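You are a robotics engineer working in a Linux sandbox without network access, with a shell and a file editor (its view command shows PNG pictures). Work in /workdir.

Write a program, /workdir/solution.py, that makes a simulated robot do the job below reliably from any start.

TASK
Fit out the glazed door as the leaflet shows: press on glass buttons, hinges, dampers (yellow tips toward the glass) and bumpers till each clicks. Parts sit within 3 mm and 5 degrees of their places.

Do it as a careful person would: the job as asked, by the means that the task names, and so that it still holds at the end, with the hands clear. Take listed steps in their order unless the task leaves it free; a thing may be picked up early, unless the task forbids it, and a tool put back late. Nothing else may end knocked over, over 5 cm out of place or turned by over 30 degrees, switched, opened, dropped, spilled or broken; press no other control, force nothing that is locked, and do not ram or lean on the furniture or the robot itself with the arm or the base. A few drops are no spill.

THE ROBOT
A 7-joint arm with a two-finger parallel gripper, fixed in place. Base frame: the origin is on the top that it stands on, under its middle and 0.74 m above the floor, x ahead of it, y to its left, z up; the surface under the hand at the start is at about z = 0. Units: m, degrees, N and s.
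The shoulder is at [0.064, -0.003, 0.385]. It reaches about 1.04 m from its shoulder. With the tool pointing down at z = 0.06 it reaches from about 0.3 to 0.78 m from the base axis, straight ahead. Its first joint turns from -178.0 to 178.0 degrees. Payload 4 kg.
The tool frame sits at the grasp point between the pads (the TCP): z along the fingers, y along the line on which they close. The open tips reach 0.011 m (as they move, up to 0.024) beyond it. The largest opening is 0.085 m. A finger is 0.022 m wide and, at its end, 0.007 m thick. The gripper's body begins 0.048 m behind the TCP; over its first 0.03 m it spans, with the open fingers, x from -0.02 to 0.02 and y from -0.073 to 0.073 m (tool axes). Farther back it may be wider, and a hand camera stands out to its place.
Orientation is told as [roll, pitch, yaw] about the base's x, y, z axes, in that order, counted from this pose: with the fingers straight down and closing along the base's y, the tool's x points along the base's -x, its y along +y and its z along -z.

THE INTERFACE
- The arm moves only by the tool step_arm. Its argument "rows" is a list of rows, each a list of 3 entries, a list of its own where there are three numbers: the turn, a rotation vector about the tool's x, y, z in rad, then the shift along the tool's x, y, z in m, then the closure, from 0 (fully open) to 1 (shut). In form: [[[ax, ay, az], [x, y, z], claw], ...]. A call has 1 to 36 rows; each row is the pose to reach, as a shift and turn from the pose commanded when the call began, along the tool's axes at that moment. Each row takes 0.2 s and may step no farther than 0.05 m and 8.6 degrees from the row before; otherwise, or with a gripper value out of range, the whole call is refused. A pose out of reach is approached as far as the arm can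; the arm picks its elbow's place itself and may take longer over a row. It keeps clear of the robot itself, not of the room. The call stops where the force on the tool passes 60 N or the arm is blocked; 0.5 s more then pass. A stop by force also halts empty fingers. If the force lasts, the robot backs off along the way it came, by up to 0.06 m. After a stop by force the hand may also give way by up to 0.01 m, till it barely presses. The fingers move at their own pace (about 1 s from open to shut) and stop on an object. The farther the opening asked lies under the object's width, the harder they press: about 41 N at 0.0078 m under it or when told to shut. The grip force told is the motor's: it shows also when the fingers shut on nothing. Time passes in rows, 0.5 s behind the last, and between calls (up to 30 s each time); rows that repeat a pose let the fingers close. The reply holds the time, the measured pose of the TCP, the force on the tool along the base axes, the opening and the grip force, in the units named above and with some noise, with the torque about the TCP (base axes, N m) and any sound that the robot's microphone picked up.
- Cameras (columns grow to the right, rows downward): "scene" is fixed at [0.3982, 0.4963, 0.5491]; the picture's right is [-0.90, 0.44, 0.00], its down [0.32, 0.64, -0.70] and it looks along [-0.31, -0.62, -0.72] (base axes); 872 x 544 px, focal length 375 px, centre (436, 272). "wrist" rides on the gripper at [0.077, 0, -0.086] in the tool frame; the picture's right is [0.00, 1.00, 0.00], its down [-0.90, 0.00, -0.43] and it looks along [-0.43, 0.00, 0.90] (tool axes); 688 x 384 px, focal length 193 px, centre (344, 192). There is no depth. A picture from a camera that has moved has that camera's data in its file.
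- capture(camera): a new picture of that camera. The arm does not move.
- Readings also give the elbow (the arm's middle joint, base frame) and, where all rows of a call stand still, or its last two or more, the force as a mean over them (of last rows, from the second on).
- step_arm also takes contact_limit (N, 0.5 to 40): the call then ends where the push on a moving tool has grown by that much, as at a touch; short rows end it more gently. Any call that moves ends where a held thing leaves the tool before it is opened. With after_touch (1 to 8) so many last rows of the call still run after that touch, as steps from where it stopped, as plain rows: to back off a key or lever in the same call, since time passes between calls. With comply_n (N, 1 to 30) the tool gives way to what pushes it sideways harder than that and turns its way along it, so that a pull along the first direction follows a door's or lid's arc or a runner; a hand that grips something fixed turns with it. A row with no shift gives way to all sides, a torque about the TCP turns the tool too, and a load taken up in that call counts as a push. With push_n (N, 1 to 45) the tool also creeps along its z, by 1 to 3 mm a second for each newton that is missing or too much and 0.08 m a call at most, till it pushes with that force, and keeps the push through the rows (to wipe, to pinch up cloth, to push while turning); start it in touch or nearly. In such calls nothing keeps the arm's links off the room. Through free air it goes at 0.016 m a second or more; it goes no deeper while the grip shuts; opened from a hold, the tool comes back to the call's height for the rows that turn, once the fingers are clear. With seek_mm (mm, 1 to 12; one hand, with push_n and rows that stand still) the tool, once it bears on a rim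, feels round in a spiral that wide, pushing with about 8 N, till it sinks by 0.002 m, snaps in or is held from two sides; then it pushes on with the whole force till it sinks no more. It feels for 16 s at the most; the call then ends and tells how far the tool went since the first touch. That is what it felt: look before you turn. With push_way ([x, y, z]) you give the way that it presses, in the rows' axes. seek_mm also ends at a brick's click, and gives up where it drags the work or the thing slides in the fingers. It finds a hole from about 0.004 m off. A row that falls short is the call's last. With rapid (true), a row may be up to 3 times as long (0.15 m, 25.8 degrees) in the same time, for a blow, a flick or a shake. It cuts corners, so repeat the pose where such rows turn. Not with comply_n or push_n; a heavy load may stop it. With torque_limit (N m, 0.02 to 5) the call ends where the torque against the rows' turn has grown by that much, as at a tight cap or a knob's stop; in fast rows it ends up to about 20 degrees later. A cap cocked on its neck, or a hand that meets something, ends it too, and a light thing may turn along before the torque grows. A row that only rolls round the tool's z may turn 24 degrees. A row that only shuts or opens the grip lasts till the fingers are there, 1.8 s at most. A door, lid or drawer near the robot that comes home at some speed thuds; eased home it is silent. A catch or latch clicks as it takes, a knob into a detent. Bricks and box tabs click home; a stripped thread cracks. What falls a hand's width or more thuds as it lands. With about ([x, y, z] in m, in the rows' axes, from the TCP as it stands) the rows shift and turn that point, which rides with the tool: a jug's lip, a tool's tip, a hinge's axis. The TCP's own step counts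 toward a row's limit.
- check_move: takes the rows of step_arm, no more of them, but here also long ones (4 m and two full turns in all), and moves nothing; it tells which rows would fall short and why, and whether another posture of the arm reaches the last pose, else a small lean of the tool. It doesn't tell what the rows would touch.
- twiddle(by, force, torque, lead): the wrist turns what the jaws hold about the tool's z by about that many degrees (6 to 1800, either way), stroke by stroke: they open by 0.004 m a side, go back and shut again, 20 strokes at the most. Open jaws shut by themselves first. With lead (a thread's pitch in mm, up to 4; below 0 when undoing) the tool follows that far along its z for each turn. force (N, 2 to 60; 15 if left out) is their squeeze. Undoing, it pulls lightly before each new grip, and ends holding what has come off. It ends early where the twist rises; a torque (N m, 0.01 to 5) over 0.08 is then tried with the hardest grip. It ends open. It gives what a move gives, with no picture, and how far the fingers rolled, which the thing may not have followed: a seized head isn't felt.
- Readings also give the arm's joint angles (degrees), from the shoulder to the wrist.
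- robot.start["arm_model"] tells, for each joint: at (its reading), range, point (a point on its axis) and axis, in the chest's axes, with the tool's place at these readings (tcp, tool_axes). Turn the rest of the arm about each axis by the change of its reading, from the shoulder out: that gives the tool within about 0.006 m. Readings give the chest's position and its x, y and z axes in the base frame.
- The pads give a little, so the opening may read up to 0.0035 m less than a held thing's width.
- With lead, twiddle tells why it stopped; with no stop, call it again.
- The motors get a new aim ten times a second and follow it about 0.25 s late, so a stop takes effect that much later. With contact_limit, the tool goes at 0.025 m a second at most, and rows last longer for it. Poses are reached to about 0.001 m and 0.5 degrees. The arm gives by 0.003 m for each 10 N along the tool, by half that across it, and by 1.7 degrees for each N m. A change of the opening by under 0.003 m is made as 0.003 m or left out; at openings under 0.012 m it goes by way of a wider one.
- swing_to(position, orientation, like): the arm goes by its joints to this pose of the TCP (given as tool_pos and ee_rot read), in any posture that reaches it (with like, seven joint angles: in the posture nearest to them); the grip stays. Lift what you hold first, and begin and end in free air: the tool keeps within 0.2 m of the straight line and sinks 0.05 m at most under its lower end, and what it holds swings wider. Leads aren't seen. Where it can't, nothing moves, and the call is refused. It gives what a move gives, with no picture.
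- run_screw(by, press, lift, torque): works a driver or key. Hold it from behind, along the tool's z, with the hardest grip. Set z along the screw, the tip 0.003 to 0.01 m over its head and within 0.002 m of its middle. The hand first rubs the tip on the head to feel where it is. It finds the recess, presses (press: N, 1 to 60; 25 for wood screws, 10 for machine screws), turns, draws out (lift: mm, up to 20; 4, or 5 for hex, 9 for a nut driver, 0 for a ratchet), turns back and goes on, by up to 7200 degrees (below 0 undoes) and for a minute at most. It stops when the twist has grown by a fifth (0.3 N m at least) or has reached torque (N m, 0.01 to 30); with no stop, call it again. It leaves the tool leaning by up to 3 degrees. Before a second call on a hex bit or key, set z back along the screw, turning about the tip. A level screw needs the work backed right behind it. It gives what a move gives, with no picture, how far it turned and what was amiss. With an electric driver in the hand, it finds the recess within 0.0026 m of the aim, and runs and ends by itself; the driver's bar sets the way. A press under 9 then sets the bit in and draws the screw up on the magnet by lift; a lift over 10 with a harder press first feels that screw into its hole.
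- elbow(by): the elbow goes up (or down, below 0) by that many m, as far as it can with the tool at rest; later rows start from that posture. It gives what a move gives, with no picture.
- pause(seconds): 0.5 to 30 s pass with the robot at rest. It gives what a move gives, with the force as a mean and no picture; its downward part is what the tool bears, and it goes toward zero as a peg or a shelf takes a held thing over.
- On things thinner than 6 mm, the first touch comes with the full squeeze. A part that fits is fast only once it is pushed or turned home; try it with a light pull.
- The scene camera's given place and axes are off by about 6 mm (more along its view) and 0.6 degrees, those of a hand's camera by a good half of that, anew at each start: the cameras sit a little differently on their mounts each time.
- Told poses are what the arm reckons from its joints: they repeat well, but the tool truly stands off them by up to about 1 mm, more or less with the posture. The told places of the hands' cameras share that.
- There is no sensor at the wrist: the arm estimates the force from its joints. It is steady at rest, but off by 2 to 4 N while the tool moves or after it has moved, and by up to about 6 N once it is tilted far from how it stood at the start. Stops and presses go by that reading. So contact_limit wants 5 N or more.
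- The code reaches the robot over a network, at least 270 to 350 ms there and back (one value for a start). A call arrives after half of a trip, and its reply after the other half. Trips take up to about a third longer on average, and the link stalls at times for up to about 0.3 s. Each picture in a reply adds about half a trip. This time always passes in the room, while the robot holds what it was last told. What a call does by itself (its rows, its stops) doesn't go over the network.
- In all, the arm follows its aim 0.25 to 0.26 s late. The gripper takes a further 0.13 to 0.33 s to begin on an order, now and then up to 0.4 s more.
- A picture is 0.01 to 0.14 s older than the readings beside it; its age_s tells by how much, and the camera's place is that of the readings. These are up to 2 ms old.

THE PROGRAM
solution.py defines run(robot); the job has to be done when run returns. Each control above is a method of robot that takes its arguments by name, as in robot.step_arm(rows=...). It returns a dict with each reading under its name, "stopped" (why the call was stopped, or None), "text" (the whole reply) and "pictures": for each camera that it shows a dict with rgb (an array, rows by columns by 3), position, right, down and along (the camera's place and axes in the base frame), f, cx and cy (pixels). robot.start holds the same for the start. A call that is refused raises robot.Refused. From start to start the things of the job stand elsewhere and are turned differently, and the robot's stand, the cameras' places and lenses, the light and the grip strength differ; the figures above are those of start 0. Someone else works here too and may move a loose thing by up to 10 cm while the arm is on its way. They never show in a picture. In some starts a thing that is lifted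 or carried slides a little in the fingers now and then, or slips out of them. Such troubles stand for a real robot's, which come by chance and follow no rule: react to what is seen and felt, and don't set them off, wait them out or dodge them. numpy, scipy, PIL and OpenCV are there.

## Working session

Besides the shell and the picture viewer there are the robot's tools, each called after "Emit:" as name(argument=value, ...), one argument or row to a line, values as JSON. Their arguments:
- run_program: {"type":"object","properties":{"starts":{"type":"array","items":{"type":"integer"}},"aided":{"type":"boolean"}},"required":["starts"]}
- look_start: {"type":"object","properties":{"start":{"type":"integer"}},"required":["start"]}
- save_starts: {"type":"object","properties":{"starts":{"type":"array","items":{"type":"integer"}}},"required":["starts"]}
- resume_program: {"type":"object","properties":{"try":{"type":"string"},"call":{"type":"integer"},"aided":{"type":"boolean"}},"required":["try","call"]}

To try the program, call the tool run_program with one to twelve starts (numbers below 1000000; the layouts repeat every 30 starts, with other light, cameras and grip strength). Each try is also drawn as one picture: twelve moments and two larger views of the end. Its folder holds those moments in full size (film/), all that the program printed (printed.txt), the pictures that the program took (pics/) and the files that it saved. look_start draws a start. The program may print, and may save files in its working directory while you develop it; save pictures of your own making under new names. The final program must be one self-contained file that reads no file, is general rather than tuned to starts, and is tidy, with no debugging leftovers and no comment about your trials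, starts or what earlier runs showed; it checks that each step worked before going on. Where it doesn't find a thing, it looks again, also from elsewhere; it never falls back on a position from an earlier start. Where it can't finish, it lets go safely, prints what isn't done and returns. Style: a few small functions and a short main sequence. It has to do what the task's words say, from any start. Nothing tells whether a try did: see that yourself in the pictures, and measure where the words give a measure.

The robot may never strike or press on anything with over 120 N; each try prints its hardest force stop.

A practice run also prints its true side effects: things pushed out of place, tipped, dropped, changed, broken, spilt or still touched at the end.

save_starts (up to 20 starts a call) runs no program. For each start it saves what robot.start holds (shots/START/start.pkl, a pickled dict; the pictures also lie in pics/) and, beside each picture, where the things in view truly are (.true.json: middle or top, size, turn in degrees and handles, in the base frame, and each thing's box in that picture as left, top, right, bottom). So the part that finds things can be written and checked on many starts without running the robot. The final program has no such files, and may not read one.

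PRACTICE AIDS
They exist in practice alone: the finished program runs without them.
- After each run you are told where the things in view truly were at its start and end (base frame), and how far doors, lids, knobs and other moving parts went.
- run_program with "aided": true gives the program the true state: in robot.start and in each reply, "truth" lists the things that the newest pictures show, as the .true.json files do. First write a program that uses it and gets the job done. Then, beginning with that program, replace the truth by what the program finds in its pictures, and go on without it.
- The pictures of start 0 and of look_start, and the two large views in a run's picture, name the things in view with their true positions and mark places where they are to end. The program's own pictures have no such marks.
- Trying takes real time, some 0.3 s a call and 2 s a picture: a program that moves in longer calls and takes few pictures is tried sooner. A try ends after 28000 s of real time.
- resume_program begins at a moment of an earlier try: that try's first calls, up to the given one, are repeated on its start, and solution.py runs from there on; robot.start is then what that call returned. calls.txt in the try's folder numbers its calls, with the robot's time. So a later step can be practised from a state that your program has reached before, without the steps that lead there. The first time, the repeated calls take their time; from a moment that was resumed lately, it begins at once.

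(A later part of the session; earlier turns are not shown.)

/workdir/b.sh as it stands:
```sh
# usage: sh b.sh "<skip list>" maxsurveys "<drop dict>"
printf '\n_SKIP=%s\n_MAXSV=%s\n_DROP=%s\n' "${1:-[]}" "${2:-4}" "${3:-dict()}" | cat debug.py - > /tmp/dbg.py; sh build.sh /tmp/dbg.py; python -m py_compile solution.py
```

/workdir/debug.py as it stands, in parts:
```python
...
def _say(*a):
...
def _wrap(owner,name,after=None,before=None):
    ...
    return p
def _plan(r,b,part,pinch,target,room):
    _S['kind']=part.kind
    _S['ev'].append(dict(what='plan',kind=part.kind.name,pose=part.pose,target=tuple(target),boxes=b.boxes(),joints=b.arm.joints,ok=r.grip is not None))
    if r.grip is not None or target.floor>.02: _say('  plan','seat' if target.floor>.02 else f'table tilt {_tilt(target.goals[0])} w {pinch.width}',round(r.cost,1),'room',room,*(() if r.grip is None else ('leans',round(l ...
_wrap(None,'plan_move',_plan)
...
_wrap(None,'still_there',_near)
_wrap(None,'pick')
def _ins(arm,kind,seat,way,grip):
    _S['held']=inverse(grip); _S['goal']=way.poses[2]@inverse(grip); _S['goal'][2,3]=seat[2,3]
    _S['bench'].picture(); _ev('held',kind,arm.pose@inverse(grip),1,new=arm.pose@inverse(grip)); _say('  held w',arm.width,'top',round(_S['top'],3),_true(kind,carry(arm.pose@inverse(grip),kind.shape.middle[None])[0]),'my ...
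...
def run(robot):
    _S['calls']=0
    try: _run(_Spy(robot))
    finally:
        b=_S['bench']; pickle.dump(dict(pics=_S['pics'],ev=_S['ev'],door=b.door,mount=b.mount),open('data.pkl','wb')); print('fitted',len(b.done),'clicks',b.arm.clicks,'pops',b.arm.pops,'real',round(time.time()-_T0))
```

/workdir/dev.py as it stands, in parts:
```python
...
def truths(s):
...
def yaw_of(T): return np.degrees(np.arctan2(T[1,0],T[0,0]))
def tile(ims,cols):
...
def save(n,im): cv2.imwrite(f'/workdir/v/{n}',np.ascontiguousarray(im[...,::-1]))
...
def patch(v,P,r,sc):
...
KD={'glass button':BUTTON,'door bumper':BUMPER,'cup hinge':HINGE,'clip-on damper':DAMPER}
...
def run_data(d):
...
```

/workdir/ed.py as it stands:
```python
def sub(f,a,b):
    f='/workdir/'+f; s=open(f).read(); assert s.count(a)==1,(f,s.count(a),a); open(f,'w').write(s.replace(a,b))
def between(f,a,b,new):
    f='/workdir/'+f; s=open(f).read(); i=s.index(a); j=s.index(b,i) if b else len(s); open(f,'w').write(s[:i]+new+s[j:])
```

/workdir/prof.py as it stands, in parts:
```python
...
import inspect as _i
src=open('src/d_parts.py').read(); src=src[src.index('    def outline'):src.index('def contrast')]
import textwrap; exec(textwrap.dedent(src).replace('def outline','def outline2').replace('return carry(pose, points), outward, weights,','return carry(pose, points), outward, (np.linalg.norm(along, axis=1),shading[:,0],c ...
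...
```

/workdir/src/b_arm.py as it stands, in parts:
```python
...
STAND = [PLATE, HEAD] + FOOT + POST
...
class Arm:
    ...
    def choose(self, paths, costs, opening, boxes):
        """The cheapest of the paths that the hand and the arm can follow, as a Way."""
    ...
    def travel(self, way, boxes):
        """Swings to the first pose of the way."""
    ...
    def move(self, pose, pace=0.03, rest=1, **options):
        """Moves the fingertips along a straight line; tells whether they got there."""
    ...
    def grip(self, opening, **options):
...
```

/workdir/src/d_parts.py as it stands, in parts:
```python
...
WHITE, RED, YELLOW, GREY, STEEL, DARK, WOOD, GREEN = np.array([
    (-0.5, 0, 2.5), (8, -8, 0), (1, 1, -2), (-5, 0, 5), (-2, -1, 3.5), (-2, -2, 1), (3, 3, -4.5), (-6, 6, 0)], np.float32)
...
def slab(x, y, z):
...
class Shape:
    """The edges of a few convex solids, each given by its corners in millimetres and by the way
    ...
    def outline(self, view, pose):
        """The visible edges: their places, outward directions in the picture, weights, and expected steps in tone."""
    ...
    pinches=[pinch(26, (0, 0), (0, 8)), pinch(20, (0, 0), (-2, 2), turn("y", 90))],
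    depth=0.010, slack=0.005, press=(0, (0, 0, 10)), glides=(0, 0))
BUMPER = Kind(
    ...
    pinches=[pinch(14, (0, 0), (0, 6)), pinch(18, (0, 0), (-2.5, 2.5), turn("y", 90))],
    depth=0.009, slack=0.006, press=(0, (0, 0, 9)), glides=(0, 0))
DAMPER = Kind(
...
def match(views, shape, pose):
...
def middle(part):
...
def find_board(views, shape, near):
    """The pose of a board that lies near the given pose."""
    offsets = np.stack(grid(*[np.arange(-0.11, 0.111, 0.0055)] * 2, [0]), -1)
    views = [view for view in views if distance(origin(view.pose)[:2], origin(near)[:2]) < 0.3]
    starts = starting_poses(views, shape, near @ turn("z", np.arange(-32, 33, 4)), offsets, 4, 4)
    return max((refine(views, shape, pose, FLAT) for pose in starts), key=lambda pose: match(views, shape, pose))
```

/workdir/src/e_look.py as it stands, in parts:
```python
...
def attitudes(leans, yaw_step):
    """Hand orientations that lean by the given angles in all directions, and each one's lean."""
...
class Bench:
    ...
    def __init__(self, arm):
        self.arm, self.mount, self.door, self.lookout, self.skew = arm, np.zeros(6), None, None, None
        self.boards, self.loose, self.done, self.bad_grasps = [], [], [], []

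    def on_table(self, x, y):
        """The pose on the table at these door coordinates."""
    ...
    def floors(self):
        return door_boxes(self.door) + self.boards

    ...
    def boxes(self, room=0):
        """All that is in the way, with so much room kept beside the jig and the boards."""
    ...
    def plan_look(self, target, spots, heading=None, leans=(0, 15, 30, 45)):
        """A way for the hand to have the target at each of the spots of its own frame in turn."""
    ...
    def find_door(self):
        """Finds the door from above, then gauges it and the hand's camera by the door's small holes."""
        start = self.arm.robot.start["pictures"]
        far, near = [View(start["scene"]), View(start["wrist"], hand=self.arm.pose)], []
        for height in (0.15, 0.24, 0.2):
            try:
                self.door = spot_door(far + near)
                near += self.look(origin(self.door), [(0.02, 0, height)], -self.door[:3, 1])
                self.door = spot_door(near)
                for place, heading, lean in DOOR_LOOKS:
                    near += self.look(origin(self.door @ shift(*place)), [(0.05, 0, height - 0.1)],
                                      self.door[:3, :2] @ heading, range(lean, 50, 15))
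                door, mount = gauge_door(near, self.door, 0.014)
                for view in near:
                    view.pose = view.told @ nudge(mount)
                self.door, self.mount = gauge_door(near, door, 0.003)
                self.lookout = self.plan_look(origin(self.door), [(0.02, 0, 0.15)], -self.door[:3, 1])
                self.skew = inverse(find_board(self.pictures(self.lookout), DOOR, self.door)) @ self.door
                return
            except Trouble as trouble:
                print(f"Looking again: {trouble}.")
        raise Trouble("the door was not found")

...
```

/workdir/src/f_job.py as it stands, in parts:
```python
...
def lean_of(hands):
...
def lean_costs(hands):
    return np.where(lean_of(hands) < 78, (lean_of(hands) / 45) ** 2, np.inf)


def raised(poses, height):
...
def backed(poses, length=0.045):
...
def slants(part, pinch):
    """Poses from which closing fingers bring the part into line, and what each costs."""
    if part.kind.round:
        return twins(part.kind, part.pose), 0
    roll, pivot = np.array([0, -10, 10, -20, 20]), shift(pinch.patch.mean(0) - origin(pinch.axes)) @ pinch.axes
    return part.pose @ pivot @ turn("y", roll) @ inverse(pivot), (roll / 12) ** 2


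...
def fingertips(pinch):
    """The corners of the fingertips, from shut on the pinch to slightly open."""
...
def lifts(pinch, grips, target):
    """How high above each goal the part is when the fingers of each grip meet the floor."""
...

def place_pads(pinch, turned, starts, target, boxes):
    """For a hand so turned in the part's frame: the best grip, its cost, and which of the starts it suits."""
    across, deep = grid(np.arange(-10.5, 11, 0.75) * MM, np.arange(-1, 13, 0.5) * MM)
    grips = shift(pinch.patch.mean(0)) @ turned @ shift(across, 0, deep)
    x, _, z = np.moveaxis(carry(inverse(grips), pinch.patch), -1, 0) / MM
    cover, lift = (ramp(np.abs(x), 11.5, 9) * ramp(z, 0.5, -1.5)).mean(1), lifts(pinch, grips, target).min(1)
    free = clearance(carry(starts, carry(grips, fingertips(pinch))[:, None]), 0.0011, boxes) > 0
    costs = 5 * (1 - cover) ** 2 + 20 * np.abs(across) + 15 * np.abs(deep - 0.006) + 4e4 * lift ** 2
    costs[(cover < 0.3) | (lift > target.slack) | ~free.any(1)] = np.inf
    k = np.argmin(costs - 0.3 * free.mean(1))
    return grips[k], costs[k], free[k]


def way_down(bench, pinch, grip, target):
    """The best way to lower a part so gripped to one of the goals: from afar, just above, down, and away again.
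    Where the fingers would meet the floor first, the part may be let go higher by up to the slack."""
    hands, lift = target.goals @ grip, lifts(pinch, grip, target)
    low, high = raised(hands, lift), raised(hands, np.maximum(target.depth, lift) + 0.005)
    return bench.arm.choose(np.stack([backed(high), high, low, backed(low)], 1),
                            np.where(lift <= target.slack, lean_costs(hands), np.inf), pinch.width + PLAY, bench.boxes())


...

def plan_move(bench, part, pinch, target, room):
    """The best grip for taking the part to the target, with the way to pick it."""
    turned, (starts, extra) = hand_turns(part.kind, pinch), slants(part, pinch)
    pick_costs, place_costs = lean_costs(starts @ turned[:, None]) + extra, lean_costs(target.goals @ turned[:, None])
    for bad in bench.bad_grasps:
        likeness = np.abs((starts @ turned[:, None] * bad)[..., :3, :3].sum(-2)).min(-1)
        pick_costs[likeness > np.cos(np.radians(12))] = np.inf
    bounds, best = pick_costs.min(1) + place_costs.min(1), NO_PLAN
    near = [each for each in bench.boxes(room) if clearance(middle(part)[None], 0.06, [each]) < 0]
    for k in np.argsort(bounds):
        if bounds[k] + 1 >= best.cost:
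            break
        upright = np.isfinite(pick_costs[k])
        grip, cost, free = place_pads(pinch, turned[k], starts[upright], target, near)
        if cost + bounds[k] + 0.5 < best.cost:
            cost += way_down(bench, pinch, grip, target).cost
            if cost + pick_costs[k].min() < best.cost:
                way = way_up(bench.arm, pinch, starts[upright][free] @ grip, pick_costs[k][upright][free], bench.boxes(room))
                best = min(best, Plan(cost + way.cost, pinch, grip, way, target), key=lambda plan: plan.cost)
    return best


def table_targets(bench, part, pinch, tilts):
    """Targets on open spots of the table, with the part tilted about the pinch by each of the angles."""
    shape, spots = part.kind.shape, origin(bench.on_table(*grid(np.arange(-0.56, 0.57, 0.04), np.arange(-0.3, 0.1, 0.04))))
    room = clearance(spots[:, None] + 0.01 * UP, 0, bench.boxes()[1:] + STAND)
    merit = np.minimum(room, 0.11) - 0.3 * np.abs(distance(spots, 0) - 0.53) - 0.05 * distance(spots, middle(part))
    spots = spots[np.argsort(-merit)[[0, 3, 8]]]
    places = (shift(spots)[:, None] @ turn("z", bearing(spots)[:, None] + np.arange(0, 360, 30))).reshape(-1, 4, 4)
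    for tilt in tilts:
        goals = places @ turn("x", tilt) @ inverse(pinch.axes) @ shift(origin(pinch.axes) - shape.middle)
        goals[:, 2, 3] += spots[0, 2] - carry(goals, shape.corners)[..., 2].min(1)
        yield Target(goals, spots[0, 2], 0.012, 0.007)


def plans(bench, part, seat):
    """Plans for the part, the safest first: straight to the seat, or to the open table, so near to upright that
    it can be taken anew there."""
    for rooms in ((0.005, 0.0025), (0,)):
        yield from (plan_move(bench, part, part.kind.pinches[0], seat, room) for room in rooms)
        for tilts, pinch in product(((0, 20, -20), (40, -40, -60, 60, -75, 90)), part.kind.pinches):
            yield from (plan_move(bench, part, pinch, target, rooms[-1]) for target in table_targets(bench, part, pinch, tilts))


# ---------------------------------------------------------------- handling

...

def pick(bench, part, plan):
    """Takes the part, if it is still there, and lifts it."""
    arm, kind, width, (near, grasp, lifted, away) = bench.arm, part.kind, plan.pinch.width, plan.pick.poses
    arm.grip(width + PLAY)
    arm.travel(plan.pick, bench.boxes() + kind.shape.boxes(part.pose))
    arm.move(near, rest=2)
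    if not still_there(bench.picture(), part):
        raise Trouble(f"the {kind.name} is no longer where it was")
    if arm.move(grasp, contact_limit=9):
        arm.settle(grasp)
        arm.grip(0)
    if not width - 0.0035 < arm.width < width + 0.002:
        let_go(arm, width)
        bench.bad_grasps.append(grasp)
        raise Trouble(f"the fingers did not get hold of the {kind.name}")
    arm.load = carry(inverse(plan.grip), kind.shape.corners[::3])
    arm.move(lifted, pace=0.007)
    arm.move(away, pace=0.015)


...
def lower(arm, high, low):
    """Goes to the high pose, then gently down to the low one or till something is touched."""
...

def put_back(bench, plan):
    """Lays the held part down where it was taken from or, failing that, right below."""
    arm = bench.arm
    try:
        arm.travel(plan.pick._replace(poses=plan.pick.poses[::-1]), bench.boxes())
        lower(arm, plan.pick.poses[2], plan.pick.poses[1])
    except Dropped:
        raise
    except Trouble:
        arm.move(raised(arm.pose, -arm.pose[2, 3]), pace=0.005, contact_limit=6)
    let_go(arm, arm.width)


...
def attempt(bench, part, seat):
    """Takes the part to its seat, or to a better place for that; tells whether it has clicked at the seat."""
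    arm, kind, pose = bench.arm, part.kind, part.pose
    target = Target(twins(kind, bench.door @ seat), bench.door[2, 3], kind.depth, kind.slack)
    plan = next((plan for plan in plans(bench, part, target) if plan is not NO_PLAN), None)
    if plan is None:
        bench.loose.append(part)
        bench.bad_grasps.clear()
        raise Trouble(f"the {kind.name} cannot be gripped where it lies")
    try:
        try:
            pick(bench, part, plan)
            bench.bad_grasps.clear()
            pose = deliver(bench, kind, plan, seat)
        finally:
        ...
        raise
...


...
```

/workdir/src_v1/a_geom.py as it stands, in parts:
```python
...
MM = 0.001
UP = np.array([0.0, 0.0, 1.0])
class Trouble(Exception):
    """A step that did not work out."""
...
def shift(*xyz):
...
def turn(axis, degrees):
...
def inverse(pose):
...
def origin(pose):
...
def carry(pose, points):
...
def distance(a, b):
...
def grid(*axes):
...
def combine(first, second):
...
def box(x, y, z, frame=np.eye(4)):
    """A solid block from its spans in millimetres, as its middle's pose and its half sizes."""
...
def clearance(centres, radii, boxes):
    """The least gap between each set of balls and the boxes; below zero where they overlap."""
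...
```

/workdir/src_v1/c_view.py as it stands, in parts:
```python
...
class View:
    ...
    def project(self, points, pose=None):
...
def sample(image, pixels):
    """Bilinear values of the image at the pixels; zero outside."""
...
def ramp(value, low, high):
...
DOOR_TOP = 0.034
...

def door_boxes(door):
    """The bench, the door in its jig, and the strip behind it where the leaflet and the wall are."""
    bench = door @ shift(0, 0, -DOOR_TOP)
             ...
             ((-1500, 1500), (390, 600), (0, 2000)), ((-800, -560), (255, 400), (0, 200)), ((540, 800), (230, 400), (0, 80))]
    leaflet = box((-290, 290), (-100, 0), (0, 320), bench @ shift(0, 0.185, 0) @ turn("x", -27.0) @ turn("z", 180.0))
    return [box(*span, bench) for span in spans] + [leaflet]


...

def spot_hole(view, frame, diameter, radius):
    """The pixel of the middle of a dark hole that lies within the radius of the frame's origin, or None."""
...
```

View /workdir/v/a.png

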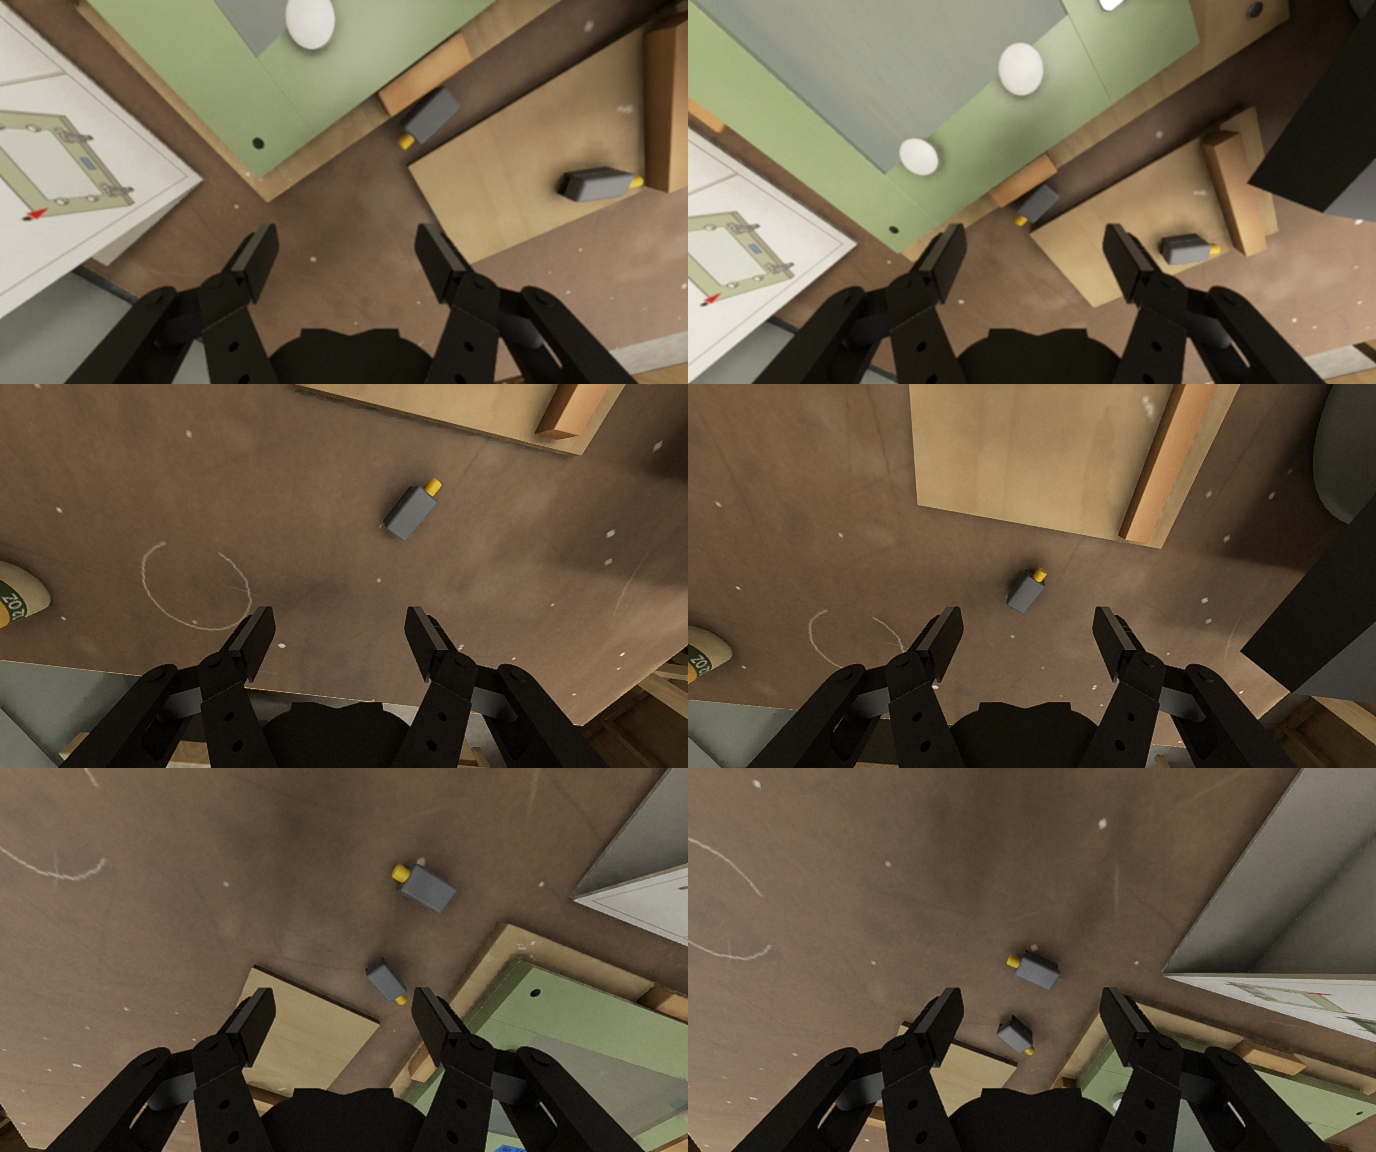

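```bash
cd /workdir && export OMP_NUM_THREADS=1 && python - <<'E'
from dev import *
for s in range(30):
    T=truths(s); d=[t for t in T if t['name']=='glazed door']; l=[t for t in T if t['name']=='leaflet']
    if d and l:
        d,l=d[0],l[0]; P=shift(d['centre'])@turn('z',d['yaw']); c=carry(inverse(P),np.array([l['centre']]))[0]
        print(s,(c[:2]*1e3).round(),l['yaw']-d['yaw'],l['size'],end=' | ')
    print([ (t['name'],(carry(inverse(P),np.array([t['centre']]))[0][:2]*1e3).round().tolist(),t['size']) for t in T if t['name'] not in ('glazed door','leaflet','peg block','hinge board') and t['name'] not in KD])
E
```

```text
0 [-78. 291.] 4.0 [0.42, 0.193, 0.265] | []
1 [ 27. 297.] -1.0 [0.42, 0.193, 0.265] | []
[]
3 [  6. 295.] -2.0 [0.42, 0.193, 0.265] | []
4 [ 24. 303.] 2.0 [0.42, 0.193, 0.265] | []
5 [ -6. 292.] 0.0 [0.42, 0.193, 0.265] | [('tub of wood filler', [600.0, 285.0], [0.094, 0.094, 0.068])]
6 [ -7. 307.] 0.0 [0.42, 0.193, 0.265] | []
7 [ 25. 298.] 1.0 [0.42, 0.193, 0.265] | []
8 [ 45. 303.] 2.0 [0.42, 0.193, 0.265] | []
[]
[]
11 [-48. 290.] -1.0 [0.42, 0.193, 0.265] | []
12 [ 85. 307.] -1.0 [0.42, 0.193, 0.265] | []
13 [-39. 294.] -2.0 [0.42, 0.193, 0.265] | []
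[]
15 [-66. 283.] 1.0 [0.42, 0.193, 0.265] | []
16 [ -3. 302.] -2.0 [0.42, 0.193, 0.265] | []
17 [ 32. 298.] -3.0 [0.42, 0.193, 0.265] | []
[]
19 [ 22. 289.] -1.0 [0.42, 0.193, 0.265] | []
[('tub of wood filler', [400.0, 285.0], [0.094, 0.094, 0.068])]
21 [-23. 282.] 0.0 [0.42, 0.193, 0.265] | []
22 [ 84. 285.] -4.0 [0.42, 0.193, 0.265] | []
23 [-47. 291.] -2.0 [0.42, 0.193, 0.265] | []
24 [-64. 288.] 3.0 [0.42, 0.193, 0.265] | [('wood glue bottle', [-620.0, 305.0], [0.06, 0.06, 0.185])]
25 [ 25. 304.] 0.0 [0.42, 0.193, 0.265] | []
[]
27 [ 39. 310.] 0.0 [0.42, 0.193, 0.265] | []
28 [-35. 283.] 1.0 [0.42, 0.193, 0.265] | []
[]
```

```bash
cd /workdir && export OMP_NUM_THREADS=1 && cat > lf.py <<'E'
from dev import *
LEAF=Shape((carry(turn("x",-19.7),slab((-210,210),(0,1),(0,281))),WHITE),spacing=8)
for d in sorted(glob.glob('runs/027*')+glob.glob('runs/033*')):
    D=run_data(d[5:]); T=[t for e in D['pics'] for t in e['truth'] if t['name']=='leaflet'][0]
    true=shift(T['centre'][0],T['centre'][1],0)@turn('z',T['yaw'])@shift(0,-.0965,0)
    sv=[e for e in D['ev'] if e['what']=='scan'][0]['pics']
    out=[]
    for idx in (range(sv[0]),sv):
        V=[D['view'](k) for k in idx]; t=time.time()
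        near=D['door']@shift(0,.2,-DOOR_TOP)
        P=find_board(V,LEAF,near); r=inverse(true)@P
        out.append(f"{(origin(r)[:2]*1e3).round(1)} {yaw_of(r):.1f} m {match(V,LEAF,P):.2f} {time.time()-t:.0f}s")
    print(d,*out,sep='   ')
E
python lf.py
```

```text
runs/027_start0   [0.7 1.6] -0.1 m 0.08 3s   [  31.8 -109.2] -14.1 m -0.00 1s
runs/027_start1   [-0.7  2.1] 0.0 m 0.05 3s   [-37.1 -49.2] 29.1 m -0.00 0s
runs/027_start5   [-11.5   4.6] -0.4 m 0.05 3s   [ 22.  -60.8] -7.8 m 0.01 1sTraceback (most recent call last):
  File "/workdir/lf.py", line 11, in <module>
    P=find_board(V,LEAF,near); r=inverse(true)@P
  File "<string>", line 850, in find_board
  File "<string>", line 733, in starting_poses
    return umr_maximum(a, axis, None, out, keepdims, initial, where)
numpy.exceptions.AxisError: axis 1 is out of bounds for array of dimension 1
```

```bash
cd /workdir && export OMP_NUM_THREADS=1 && cat > lf.py <<'E'
from dev import *
LEAF=Shape((np.array([(x,y,z) for x in (-210,210) for y,z in ((0,0),(96,265),(193,0))]),WHITE),spacing=8)
ims=[]
for d in sorted(glob.glob('runs/027*')+glob.glob('runs/033*')):
    D=run_data(d[5:]); T=[t for e in D['pics'] for t in e['truth'] if t['name']=='leaflet'][0]
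    true=shift(T['centre'][0],T['centre'][1],0)@turn('z',T['yaw'])@shift(0,-.0965,0)
    sv=[e for e in D['ev'] if e['what']=='scan'][0]['pics']
    out=[]
    for idx in (range(sv[0]),):
        V=[D['view'](k) for k in idx]; t=time.time()
        near=D['door']@shift(0,.2,-DOOR_TOP)
        P=find_board(V,LEAF,near); r=inverse(true)@P
        out.append(f"{(origin(r)[:2]*1e3).round(1)} {yaw_of(r):.1f} m {match(V,LEAF,P):.2f} true {match(V,LEAF,true):.2f} {time.time()-t:.0f}s n {len(V)}")
    print(d,*out,sep='   ')
    if len(ims)<6:
      for v in V[2:4]:
        im=v.rgb.copy()
        for p in v.project(LEAF.outline(v,P)[0]): cv2.circle(im,tuple(np.clip(p,-99,9999).round().astype(int)),2,(255,0,0),-1)
        ims.append(im)
save('a.png',tile(ims,2))
E
python lf.py
```

```text
runs/027_start0   [-0.5  1.6] -0.1 m 0.08 true 0.07 3s n 7
runs/027_start1   [-1.5  6.3] -1.4 m 0.04 true 0.04 3s n 7
runs/027_start5   [102.1   3.8] -0.4 m 0.05 true 0.04 3s n 7
runs/027_start6   [-0.2  2.5] 0.3 m 0.06 true 0.06 3s n 7
runs/033_start2   [0.2 1.9] -0.3 m 0.07 true 0.06 3s n 7
runs/033_start3   [7.4 2.8] -0.2 m 0.04 true 0.05 3s n 7
runs/033_start4   [-139.     0.6] 3.8 m 0.04 true 0.05 3s n 7
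runs/033_start7   [-120.5   -4.4] 2.5 m 0.04 true 0.04 2s n 7
runs/033_start8   [-0.2  3.4] 0.0 m 0.08 true 0.07 3s n 7
runs/033_start9   [13.4  1.9] 0.0 m 0.05 true 0.05 3s n 7
```

View /workdir/v/a.png

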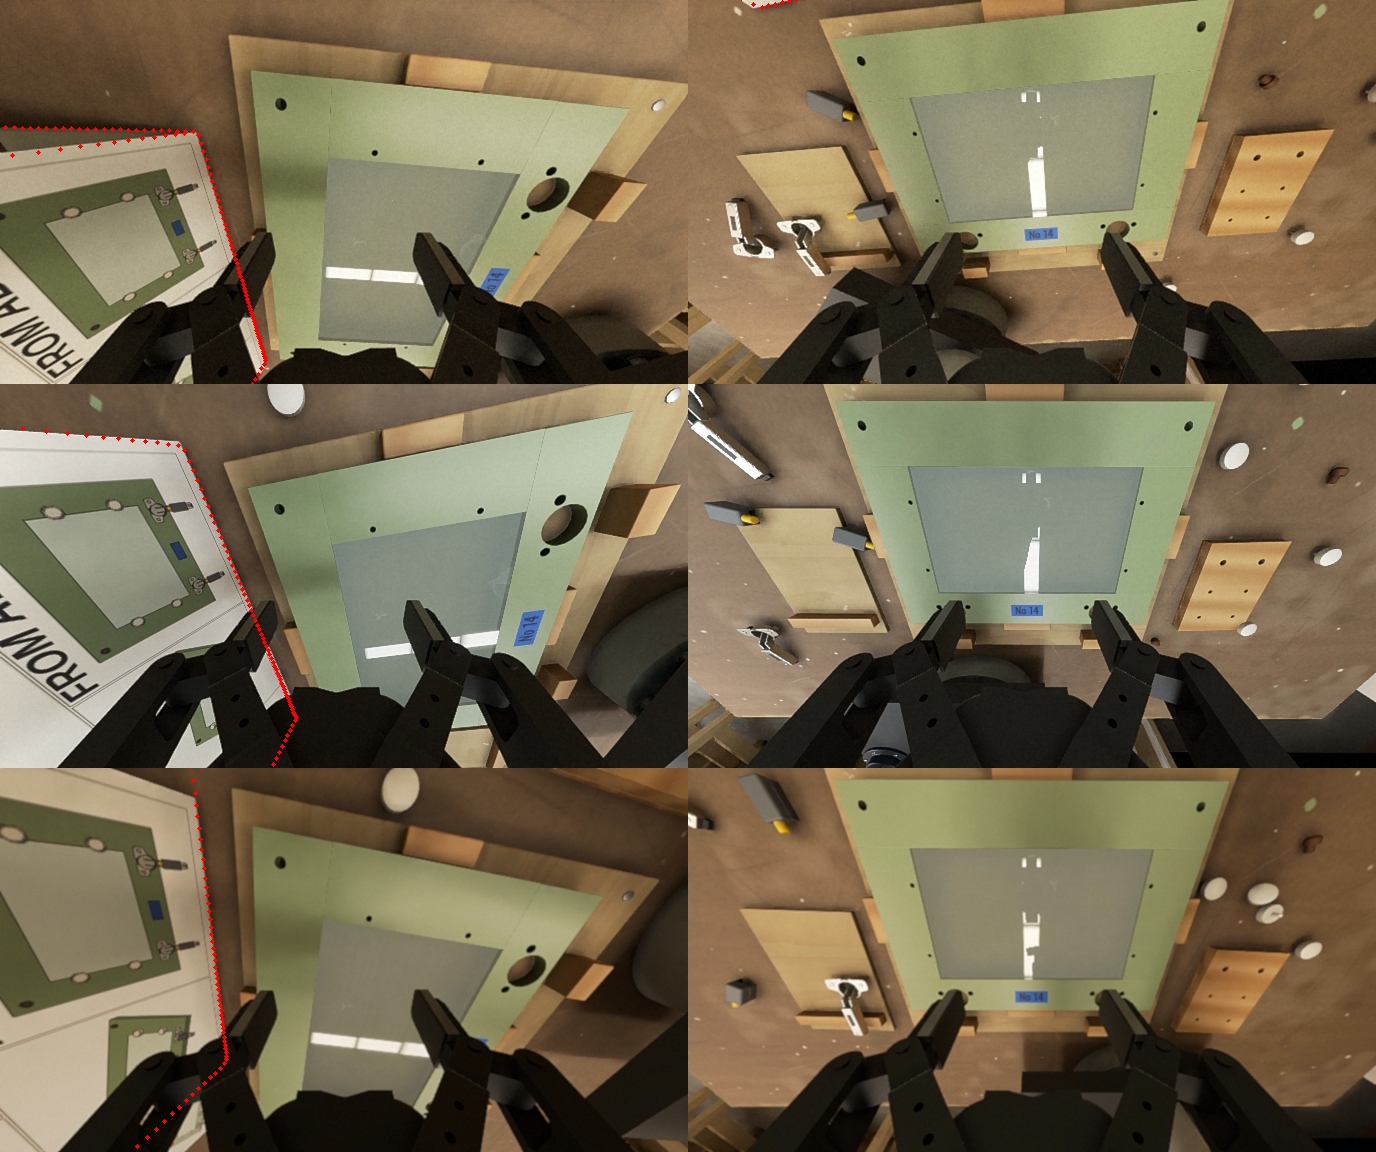

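```bash
cd /workdir && export OMP_NUM_THREADS=1 && python - <<'E'
from ed import *
f='src/c_view.py'
sub(f,'''def door_boxes(door):
    """The bench, the door in its jig, and the strip behind it where the leaflet and the wall are."""''','''def door_boxes(door, leaflet):
    """The bench, the door in its jig, and what stands behind it: the leaflet, the wall and things along the wall."""''')
sub(f,'''    leaflet = box((-290, 290), (-100, 0), (0, 320), bench @ shift(0, 0.185, 0) @ turn("x", -27.0) @ turn("z", 180.0))
    return [box(*span, bench) for span in spans] + [leaflet]
''','''    return [box(*span, bench) for span in spans] + [box((-300, 300), (-2, 100), (0, 290), leaflet @ turn("x", -19.5))]
''')
sub(f,'''def spot_hole(''','''def spot_leaflet(views, door):
    """The pose of the leaflet's foot: the line behind the jig at which the bench gives way to white card."""
    y, yaw = grid(np.arange(0.178, 0.225, MM), np.arange(-6, 6.1, 0.5))
    feet = door @ shift(0, y, -DOOR_TOP) @ turn("z", yaw)
    points = carry(feet, np.stack(grid(np.array([-5, -2, 2, 5]) * MM, np.linspace(-0.12, 0.12, 25), 0), -1)[:, [1, 0, 2]])
    score = 0
    for view in views:
        blue, free = (sample(layer, view.project(points)).reshape(len(feet), 4, -1) for layer in (view.tone[..., 2], view.free))
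        score = score + (np.tanh(blue[:, 2:].mean(1) - blue[:, :2].mean(1)) * (free.min(1) > 0.95)).sum(1)
    return feet[np.argmax(score)]


def spot_hole(''')
E
cat > lf.py <<'E'
from dev import *
for d in sorted(glob.glob('runs/027*')+glob.glob('runs/033*')):
    D=run_data(d[5:]); T=[t for e in D['pics'] for t in e['truth'] if t['name']=='leaflet'][0]
    true=shift(T['centre'][0],T['centre'][1],0)@turn('z',T['yaw'])@shift(0,-.0965,0)
    sv=[e for e in D['ev'] if e['what']=='scan'][0]['pics']
    out=[]
    for idx in (range(sv[0]),[sv[0]-1]):
        V=[D['view'](k) for k in idx]; t=time.time()
        P=spot_leaflet(V,D['door']); r=inverse(true)@P
        out.append(f"{(origin(r)[:2]*1e3).round(1)} {yaw_of(r):.1f} {time.time()-t:.1f}s n {len(V)}")
    print(d,*out,sep='   ')
E
python lf.py
```

```text
runs/027_start0   [73.4  2.5] 0.2 0.1s n 7   [73.4  2.5] -0.3 0.0s n 1
runs/027_start1   [-26.6   2.4] 0.4 0.1s n 7   [-26.6   2.4] -0.1 0.0s n 1
runs/027_start5   [3.8 4.1] -0.2 0.1s n 7   [3.8 4.1] -0.7 0.0s n 1
runs/027_start6   [11.8  3.2] 0.2 0.1s n 7   [11.8  3.2] 0.2 0.0s n 1
runs/033_start2   [75.   2.3] 0.0 0.1s n 7   [75.   2.3] 0.0 0.0s n 1
runs/033_start3   [-0.8  3. ] -0.2 0.1s n 7   [-0.8  4. ] -0.7 0.0s n 1
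runs/033_start4   [-28.8   2.9] 0.5 0.1s n 7   [-28.8   2.9] 0.5 0.0s n 1
runs/033_start7   [-28.4   2.6] -0.0 0.1s n 7   [-28.4   2.6] -0.0 0.0s n 1
runs/033_start8   [-48.7   4. ] -0.0 0.1s n 7   [-48.7   3. ] -0.5 0.0s n 1
runs/033_start9   [-39.2   1.6] -0.0 0.1s n 7   [-39.2   2.6] -0.0 0.0s n 1
```

```bash
cd /workdir && export OMP_NUM_THREADS=1 && python - <<'E'
from ed import *
f='src/c_view.py'
sub(f,'''box((-300, 300), (-2, 100), (0, 290), leaflet @ turn("x", -19.5))]''','''box((-300, 300), (-4, 100), (0, 320), door @ leaflet @ turn("x", -27))]''')
between(f,'def spot_leaflet(','def spot_hole(','''def spot_leaflet(views, door):
    """The leaflet's foot in the door's frame: the line behind the jig at which the bench gives way to white card."""
    y, yaw = grid(np.arange(0.178, 0.225, MM), np.arange(-6, 6.1, 0.5))
    across, along = grid(np.array([-5, -2, 2, 5]) * MM, np.linspace(-0.12, 0.12, 25))
    feet, score = shift(0, y, -DOOR_TOP) @ turn("z", yaw), 0
    for view in views:
        pixels = view.project(carry(door @ feet, origin(shift(along, across, 0)))).reshape(len(feet), 4, -1, 2)
        blue, free = sample(view.tone[..., 2], pixels), sample(view.free, pixels)
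        score = score + (np.tanh(blue[:, 2:].mean(1) - blue[:, :2].mean(1)) * (free.min(1) > 0.95)).sum(1)
    return feet[np.argmax(score)]


''')
f='src/e_look.py'
sub(f,'''        self.boards, self.loose, self.done, self.bad_grasps = [], [], [], []
''','''        self.leaflet, self.boards, self.loose, self.done, self.bad_grasps = shift(0, 0.18, -DOOR_TOP), [], [], [], []
''')
sub(f,"door_boxes(self.door) +","door_boxes(self.door, self.leaflet) +")
sub(f,'''                self.lookout = self.plan_look(''','''                self.leaflet = spot_leaflet(near, self.door)
                self.lookout = self.plan_look(''')
f='src/d_parts.py'
sub(f,'''    views = [view for view in views if distance(origin(view.pose)[:2], origin(near)[:2]) < 0.3]
''','''    views = [view for view in views if distance(origin(view.pose)[:2], origin(near)[:2]) < 0.3] or views
''')
sub(f,"depth=0.010, slack=0.005","depth=0.010, slack=0.0045")
sub(f,"depth=0.009, slack=0.006","depth=0.009, slack=0.0045")
f='src/f_job.py'
sub(f,"lean_of(hands) < 78","lean_of(hands) < 88")
sub(f,'''    roll, pivot = np.array([0, -10, 10, -20, 20]), shift(pinch.patch.mean(0) - origin(pinch.axes)) @ pinch.axes
    return part.pose @ pivot @ turn("y", roll) @ inverse(pivot), (roll / 12) ** 2
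''','''    steps, pivot = np.array([0, -1, 1, -2, 2]), shift(pinch.patch.mean(0) - origin(pinch.axes)) @ pinch.axes
    return part.pose @ pivot @ turn("y", steps * min(10, 0.2 / pinch.width)) @ inverse(pivot), 0.7 * steps ** 2
''')
between(f,'def place_pads(','def way_down(','''def place_pads(pinch, turned, starts, target, boxes, firmness):
    """For a hand so turned in the part's frame: the best grip, its cost, and which of the starts it suits.
    A grip is the firmer, the deeper the pinch lies between the pads."""
    across, deep = grid(np.arange(-10.5, 11, 0.75) * MM, np.arange(-1, 13, 0.5) * MM)
    grips = shift(pinch.patch.mean(0)) @ turned @ shift(across, 0, deep)
    x, _, z = np.moveaxis(carry(inverse(grips), pinch.patch), -1, 0) / MM
    firm, lift = (ramp(np.abs(x), 11.5, 9) * ramp(z, 0.5, -7.5)).mean(1), lifts(pinch, grips, target).min(1)
    free = clearance(carry(starts, carry(grips, fingertips(pinch))[:, None]), 0.0011, boxes) > 0
    costs = 5 * (1 - firm) ** 2 + 20 * np.abs(across) + 25 * np.abs(deep - 0.006) + 1e4 * lift ** 2
    costs[(firm < firmness) | (lift > target.slack) | ~free.any(1)] = np.inf
    k = np.argmin(costs - 0.3 * free.mean(1))
    return grips[k], costs[k], free[k]


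''')
sub(f,"def plan_move(bench, part, pinch, target, room):","def plan_move(bench, part, pinch, target, room, firmness):")
sub(f,"starts[upright], target, near)","starts[upright], target, near, firmness)")
between(f,'def table_targets(','    places = (','''def openness(spots, walls):
    """How well each spot suits a part: clear of the walls, and where the arm reaches with ease."""
    return np.minimum(clearance(spots[:, None], 0, walls + STAND), 0.11) - 0.3 * np.abs(distance(spots, 0) - 0.53)


def table_targets(bench, part, pinch, tilts):
    """Targets on open spots of the table, with the part tilted about the pinch by each of the angles."""
    shape, spots = part.kind.shape, origin(bench.on_table(*grid(np.arange(-0.56, 0.57, 0.04), np.arange(-0.3, 0.1, 0.04))))
    merit = openness(spots + 0.01 * UP, bench.boxes()[1:]) - 0.05 * distance(spots, middle(part))
    spots = spots[np.argsort(-merit)[[0, 3, 8]]]
''')
between(f,'    for rooms in ((0.005','# ---------------------------------------------------------------- handling','''    for firmness in (0.45, 0.25):
        yield from (plan_move(bench, part, part.kind.pinches[0], seat, room, firmness) for room in (0.005, 0.0025))
        for tilts, pinch in product(((0, 20, -20), (40, -40, -60, 60, -75, 90)), part.kind.pinches):
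            for target in table_targets(bench, part, pinch, tilts):
                yield plan_move(bench, part, pinch, target, 0.0025, firmness)


def plan_drag(bench, part):
    """A way for the shut fingers to draw the part toward open space: from afar, above it, on its top, and along."""
    line = middle(part) + np.arange(0.03, -0.01, -MM)[:, None] * UP
    top = line[np.argmax(clearance(line[:, None], 0, part.kind.shape.boxes(part.pose)) < 0)]
    corners = carry(part.pose, part.kind.shape.corners)
    walls = [(pose, half) for pose, half in bench.boxes() if pose[2, 3] + half[2] > corners[:, 2].min() + 0.005]
    heading, length = grid(np.arange(0, 360, 15), (0.012, 0.025, 0.05, 0.09))
    steps = origin(turn("z", heading) @ shift(length, 0, 0))
    gaps = clearance(corners + np.linspace(0, steps, 7)[..., None, :], 0, walls + STAND)
    costs = 5 * length - 100 * openness(middle(part) + steps, walls)
    costs[gaps.min(0) < np.minimum(gaps[0], 0.002) - MM] = np.inf
    turned, lean = attitudes((0, 15, 30), 15)
    ends = np.stack(grid((-0.008, 0, 0.008), (-0.005, 0, 0.005), 0), -1)
    hands = combine(shift(top) @ turned, shift(-ends))
    rise = hands[:, 2, 3] - top[2] - np.abs(hands[:, 2, :2]) @ (0.008, 0.005)
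    effort = lean.repeat(len(ends)) / 15 + np.tile(100 * distance(ends, 0), len(turned))
    hands, effort = hands[rise > -1e-5], effort[rise > -1e-5]
    for k in np.argsort(costs)[:min(20, np.isfinite(costs).sum())]:
        above, on = raised(hands, 0.008), raised(hands, -0.003)
        paths = np.stack([backed(above), above, on, shift(steps[k] / 2) @ on, shift(steps[k]) @ on], 1)
        way = bench.arm.choose(paths, effort, 0, bench.boxes(MM))
        if way.poses is not None:
            return way
    raise Trouble(f"the {part.kind.name} cannot be gripped where it lies")


''')
sub(f,"< width + 0.002:","< width + 0.0045:")
sub(f,'''def put_back(''','''def drag(bench, part):
    """Draws a part that cannot be gripped toward open space; returns where it should then be."""
    arm, way = bench.arm, plan_drag(bench, part)
    _, above, on, _, end = way.poses
    arm.grip(0)
    arm.travel(way, bench.boxes() + part.kind.shape.boxes(part.pose))
    lower(arm, above, raised(on, -0.002))
    arm.move(end @ inverse(on) @ arm.pose, pace=0.004, contact_limit=12)
    arm.move(backed(raised(arm.pose, 0.01)), pace=0.015)
    return end @ inverse(on) @ part.pose


def put_back(''')
between(f,"    if plan is None:","            pick(bench, part, plan)",'''    try:
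        try:
            if plan is None:
                bench.bad_grasps.clear()
                pose = drag(bench, part)
                return False
''')
f='debug.py'
sub(f,"def _plan(r,b,part,pinch,target,room):","def _plan(r,b,part,pinch,target,room,firm):")
sub(f,"'room',room,","'room',room,firm,")
sub(f,"_wrap(None,'pick')","_wrap(None,'pick')\n_wrap(None,'plan_drag',lambda r,b,p:_say('  DRAG',(origin(r.poses[4])-origin(r.poses[2]))*1e3,'lean',round(lean_of(r.poses[0]))))\n_wrap(None,'drag',None,lambda b,p:_S.update(goal=p.pose))")
sub(f,"dict(pics=_S['pics'],ev=_S['ev'],door=b.door,mount=b.mount)","dict(pics=_S['pics'],ev=_S['ev'],door=b.door,mount=b.mount,leaflet=b.leaflet)")
E
sed -n '/^def attempt/,/^def install/p' src/f_job.py; cat plantest.py
```

```text
def attempt(bench, part, seat):
    """Takes the part to its seat, or to a better place for that; tells whether it has clicked at the seat."""
    arm, kind, pose = bench.arm, part.kind, part.pose
    target = Target(twins(kind, bench.door @ seat), bench.door[2, 3], kind.depth, kind.slack)
    plan = next((plan for plan in plans(bench, part, target) if plan is not NO_PLAN), None)
    try:
        try:
            if plan is None:
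                bench.bad_grasps.clear()
                pose = drag(bench, part)
                return False
            pick(bench, part, plan)
            bench.bad_grasps.clear()
            pose = deliver(bench, kind, plan, seat)
        finally:
            if len(arm.load):
                put_back(bench, plan)
    except Dropped:
        arm.grip(0.02)
        pose = shift(*arm.pose[:2, 3], floor_height(origin(arm.pose), bench.floors()) + 0.01) @ shift(-kind.shape.middle)
        raise
    finally:
        if pose is not None:
            bench.loose.insert(0, Part(kind, pose, 1))
    return pose is None


def install(bench, kind, seat):
from dev import *
# replans the recorded close looks
for d in sys.argv[1:]:
    D=run_data(d); sv=[e for e in D['ev'] if e['what']=='survey'][0]
    b=offline(int(d.split('start')[1])); b.door=D['door']; b.boards=sv['boards']
    for e in D['ev']:
        if e['what']!='seen': continue
        k=KN[e['kind']]; part=settled(Part(k,e['pose'],1)); tl=tilt_of(part.pose)
        if tl<30: continue
        seat=b.door@[s for kk,s in SEATS if kk is k][0]; T=Target(twins(k,seat),b.door[2,3],k.depth,k.slack); t0=time.time()
        p=next((p for p in plans(b,part,T) if p is not NO_PLAN),None); line=f"{d[-2:]} {e['t']:.0f} {k.name} {middle(part)} tilt {tl:.0f} {time.time()-t0:.0f}s "
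        if p:
            x,_,z=(carry(inverse(p.grip),p.pinch.patch)/MM).T; cover=(ramp(np.abs(x), 11.5, 9) * ramp(z, 0.5, -1.5)).mean()
            line+=f"-> {'seat' if p.target is T else 'table %.0f'%tilt_of(p.target.goals[0])} w {p.pinch.width:.3f} cost {p.cost:.1f} leans {lean_of(p.pick.poses[1]):.0f} {lean_of(p.target.goals[0]@p.grip):.0f} cover {cover:.2f} lift {lifts(p.pinch,p.grip,p.target).min()*1e3:.1f}"
        print(line,flush=True)
```

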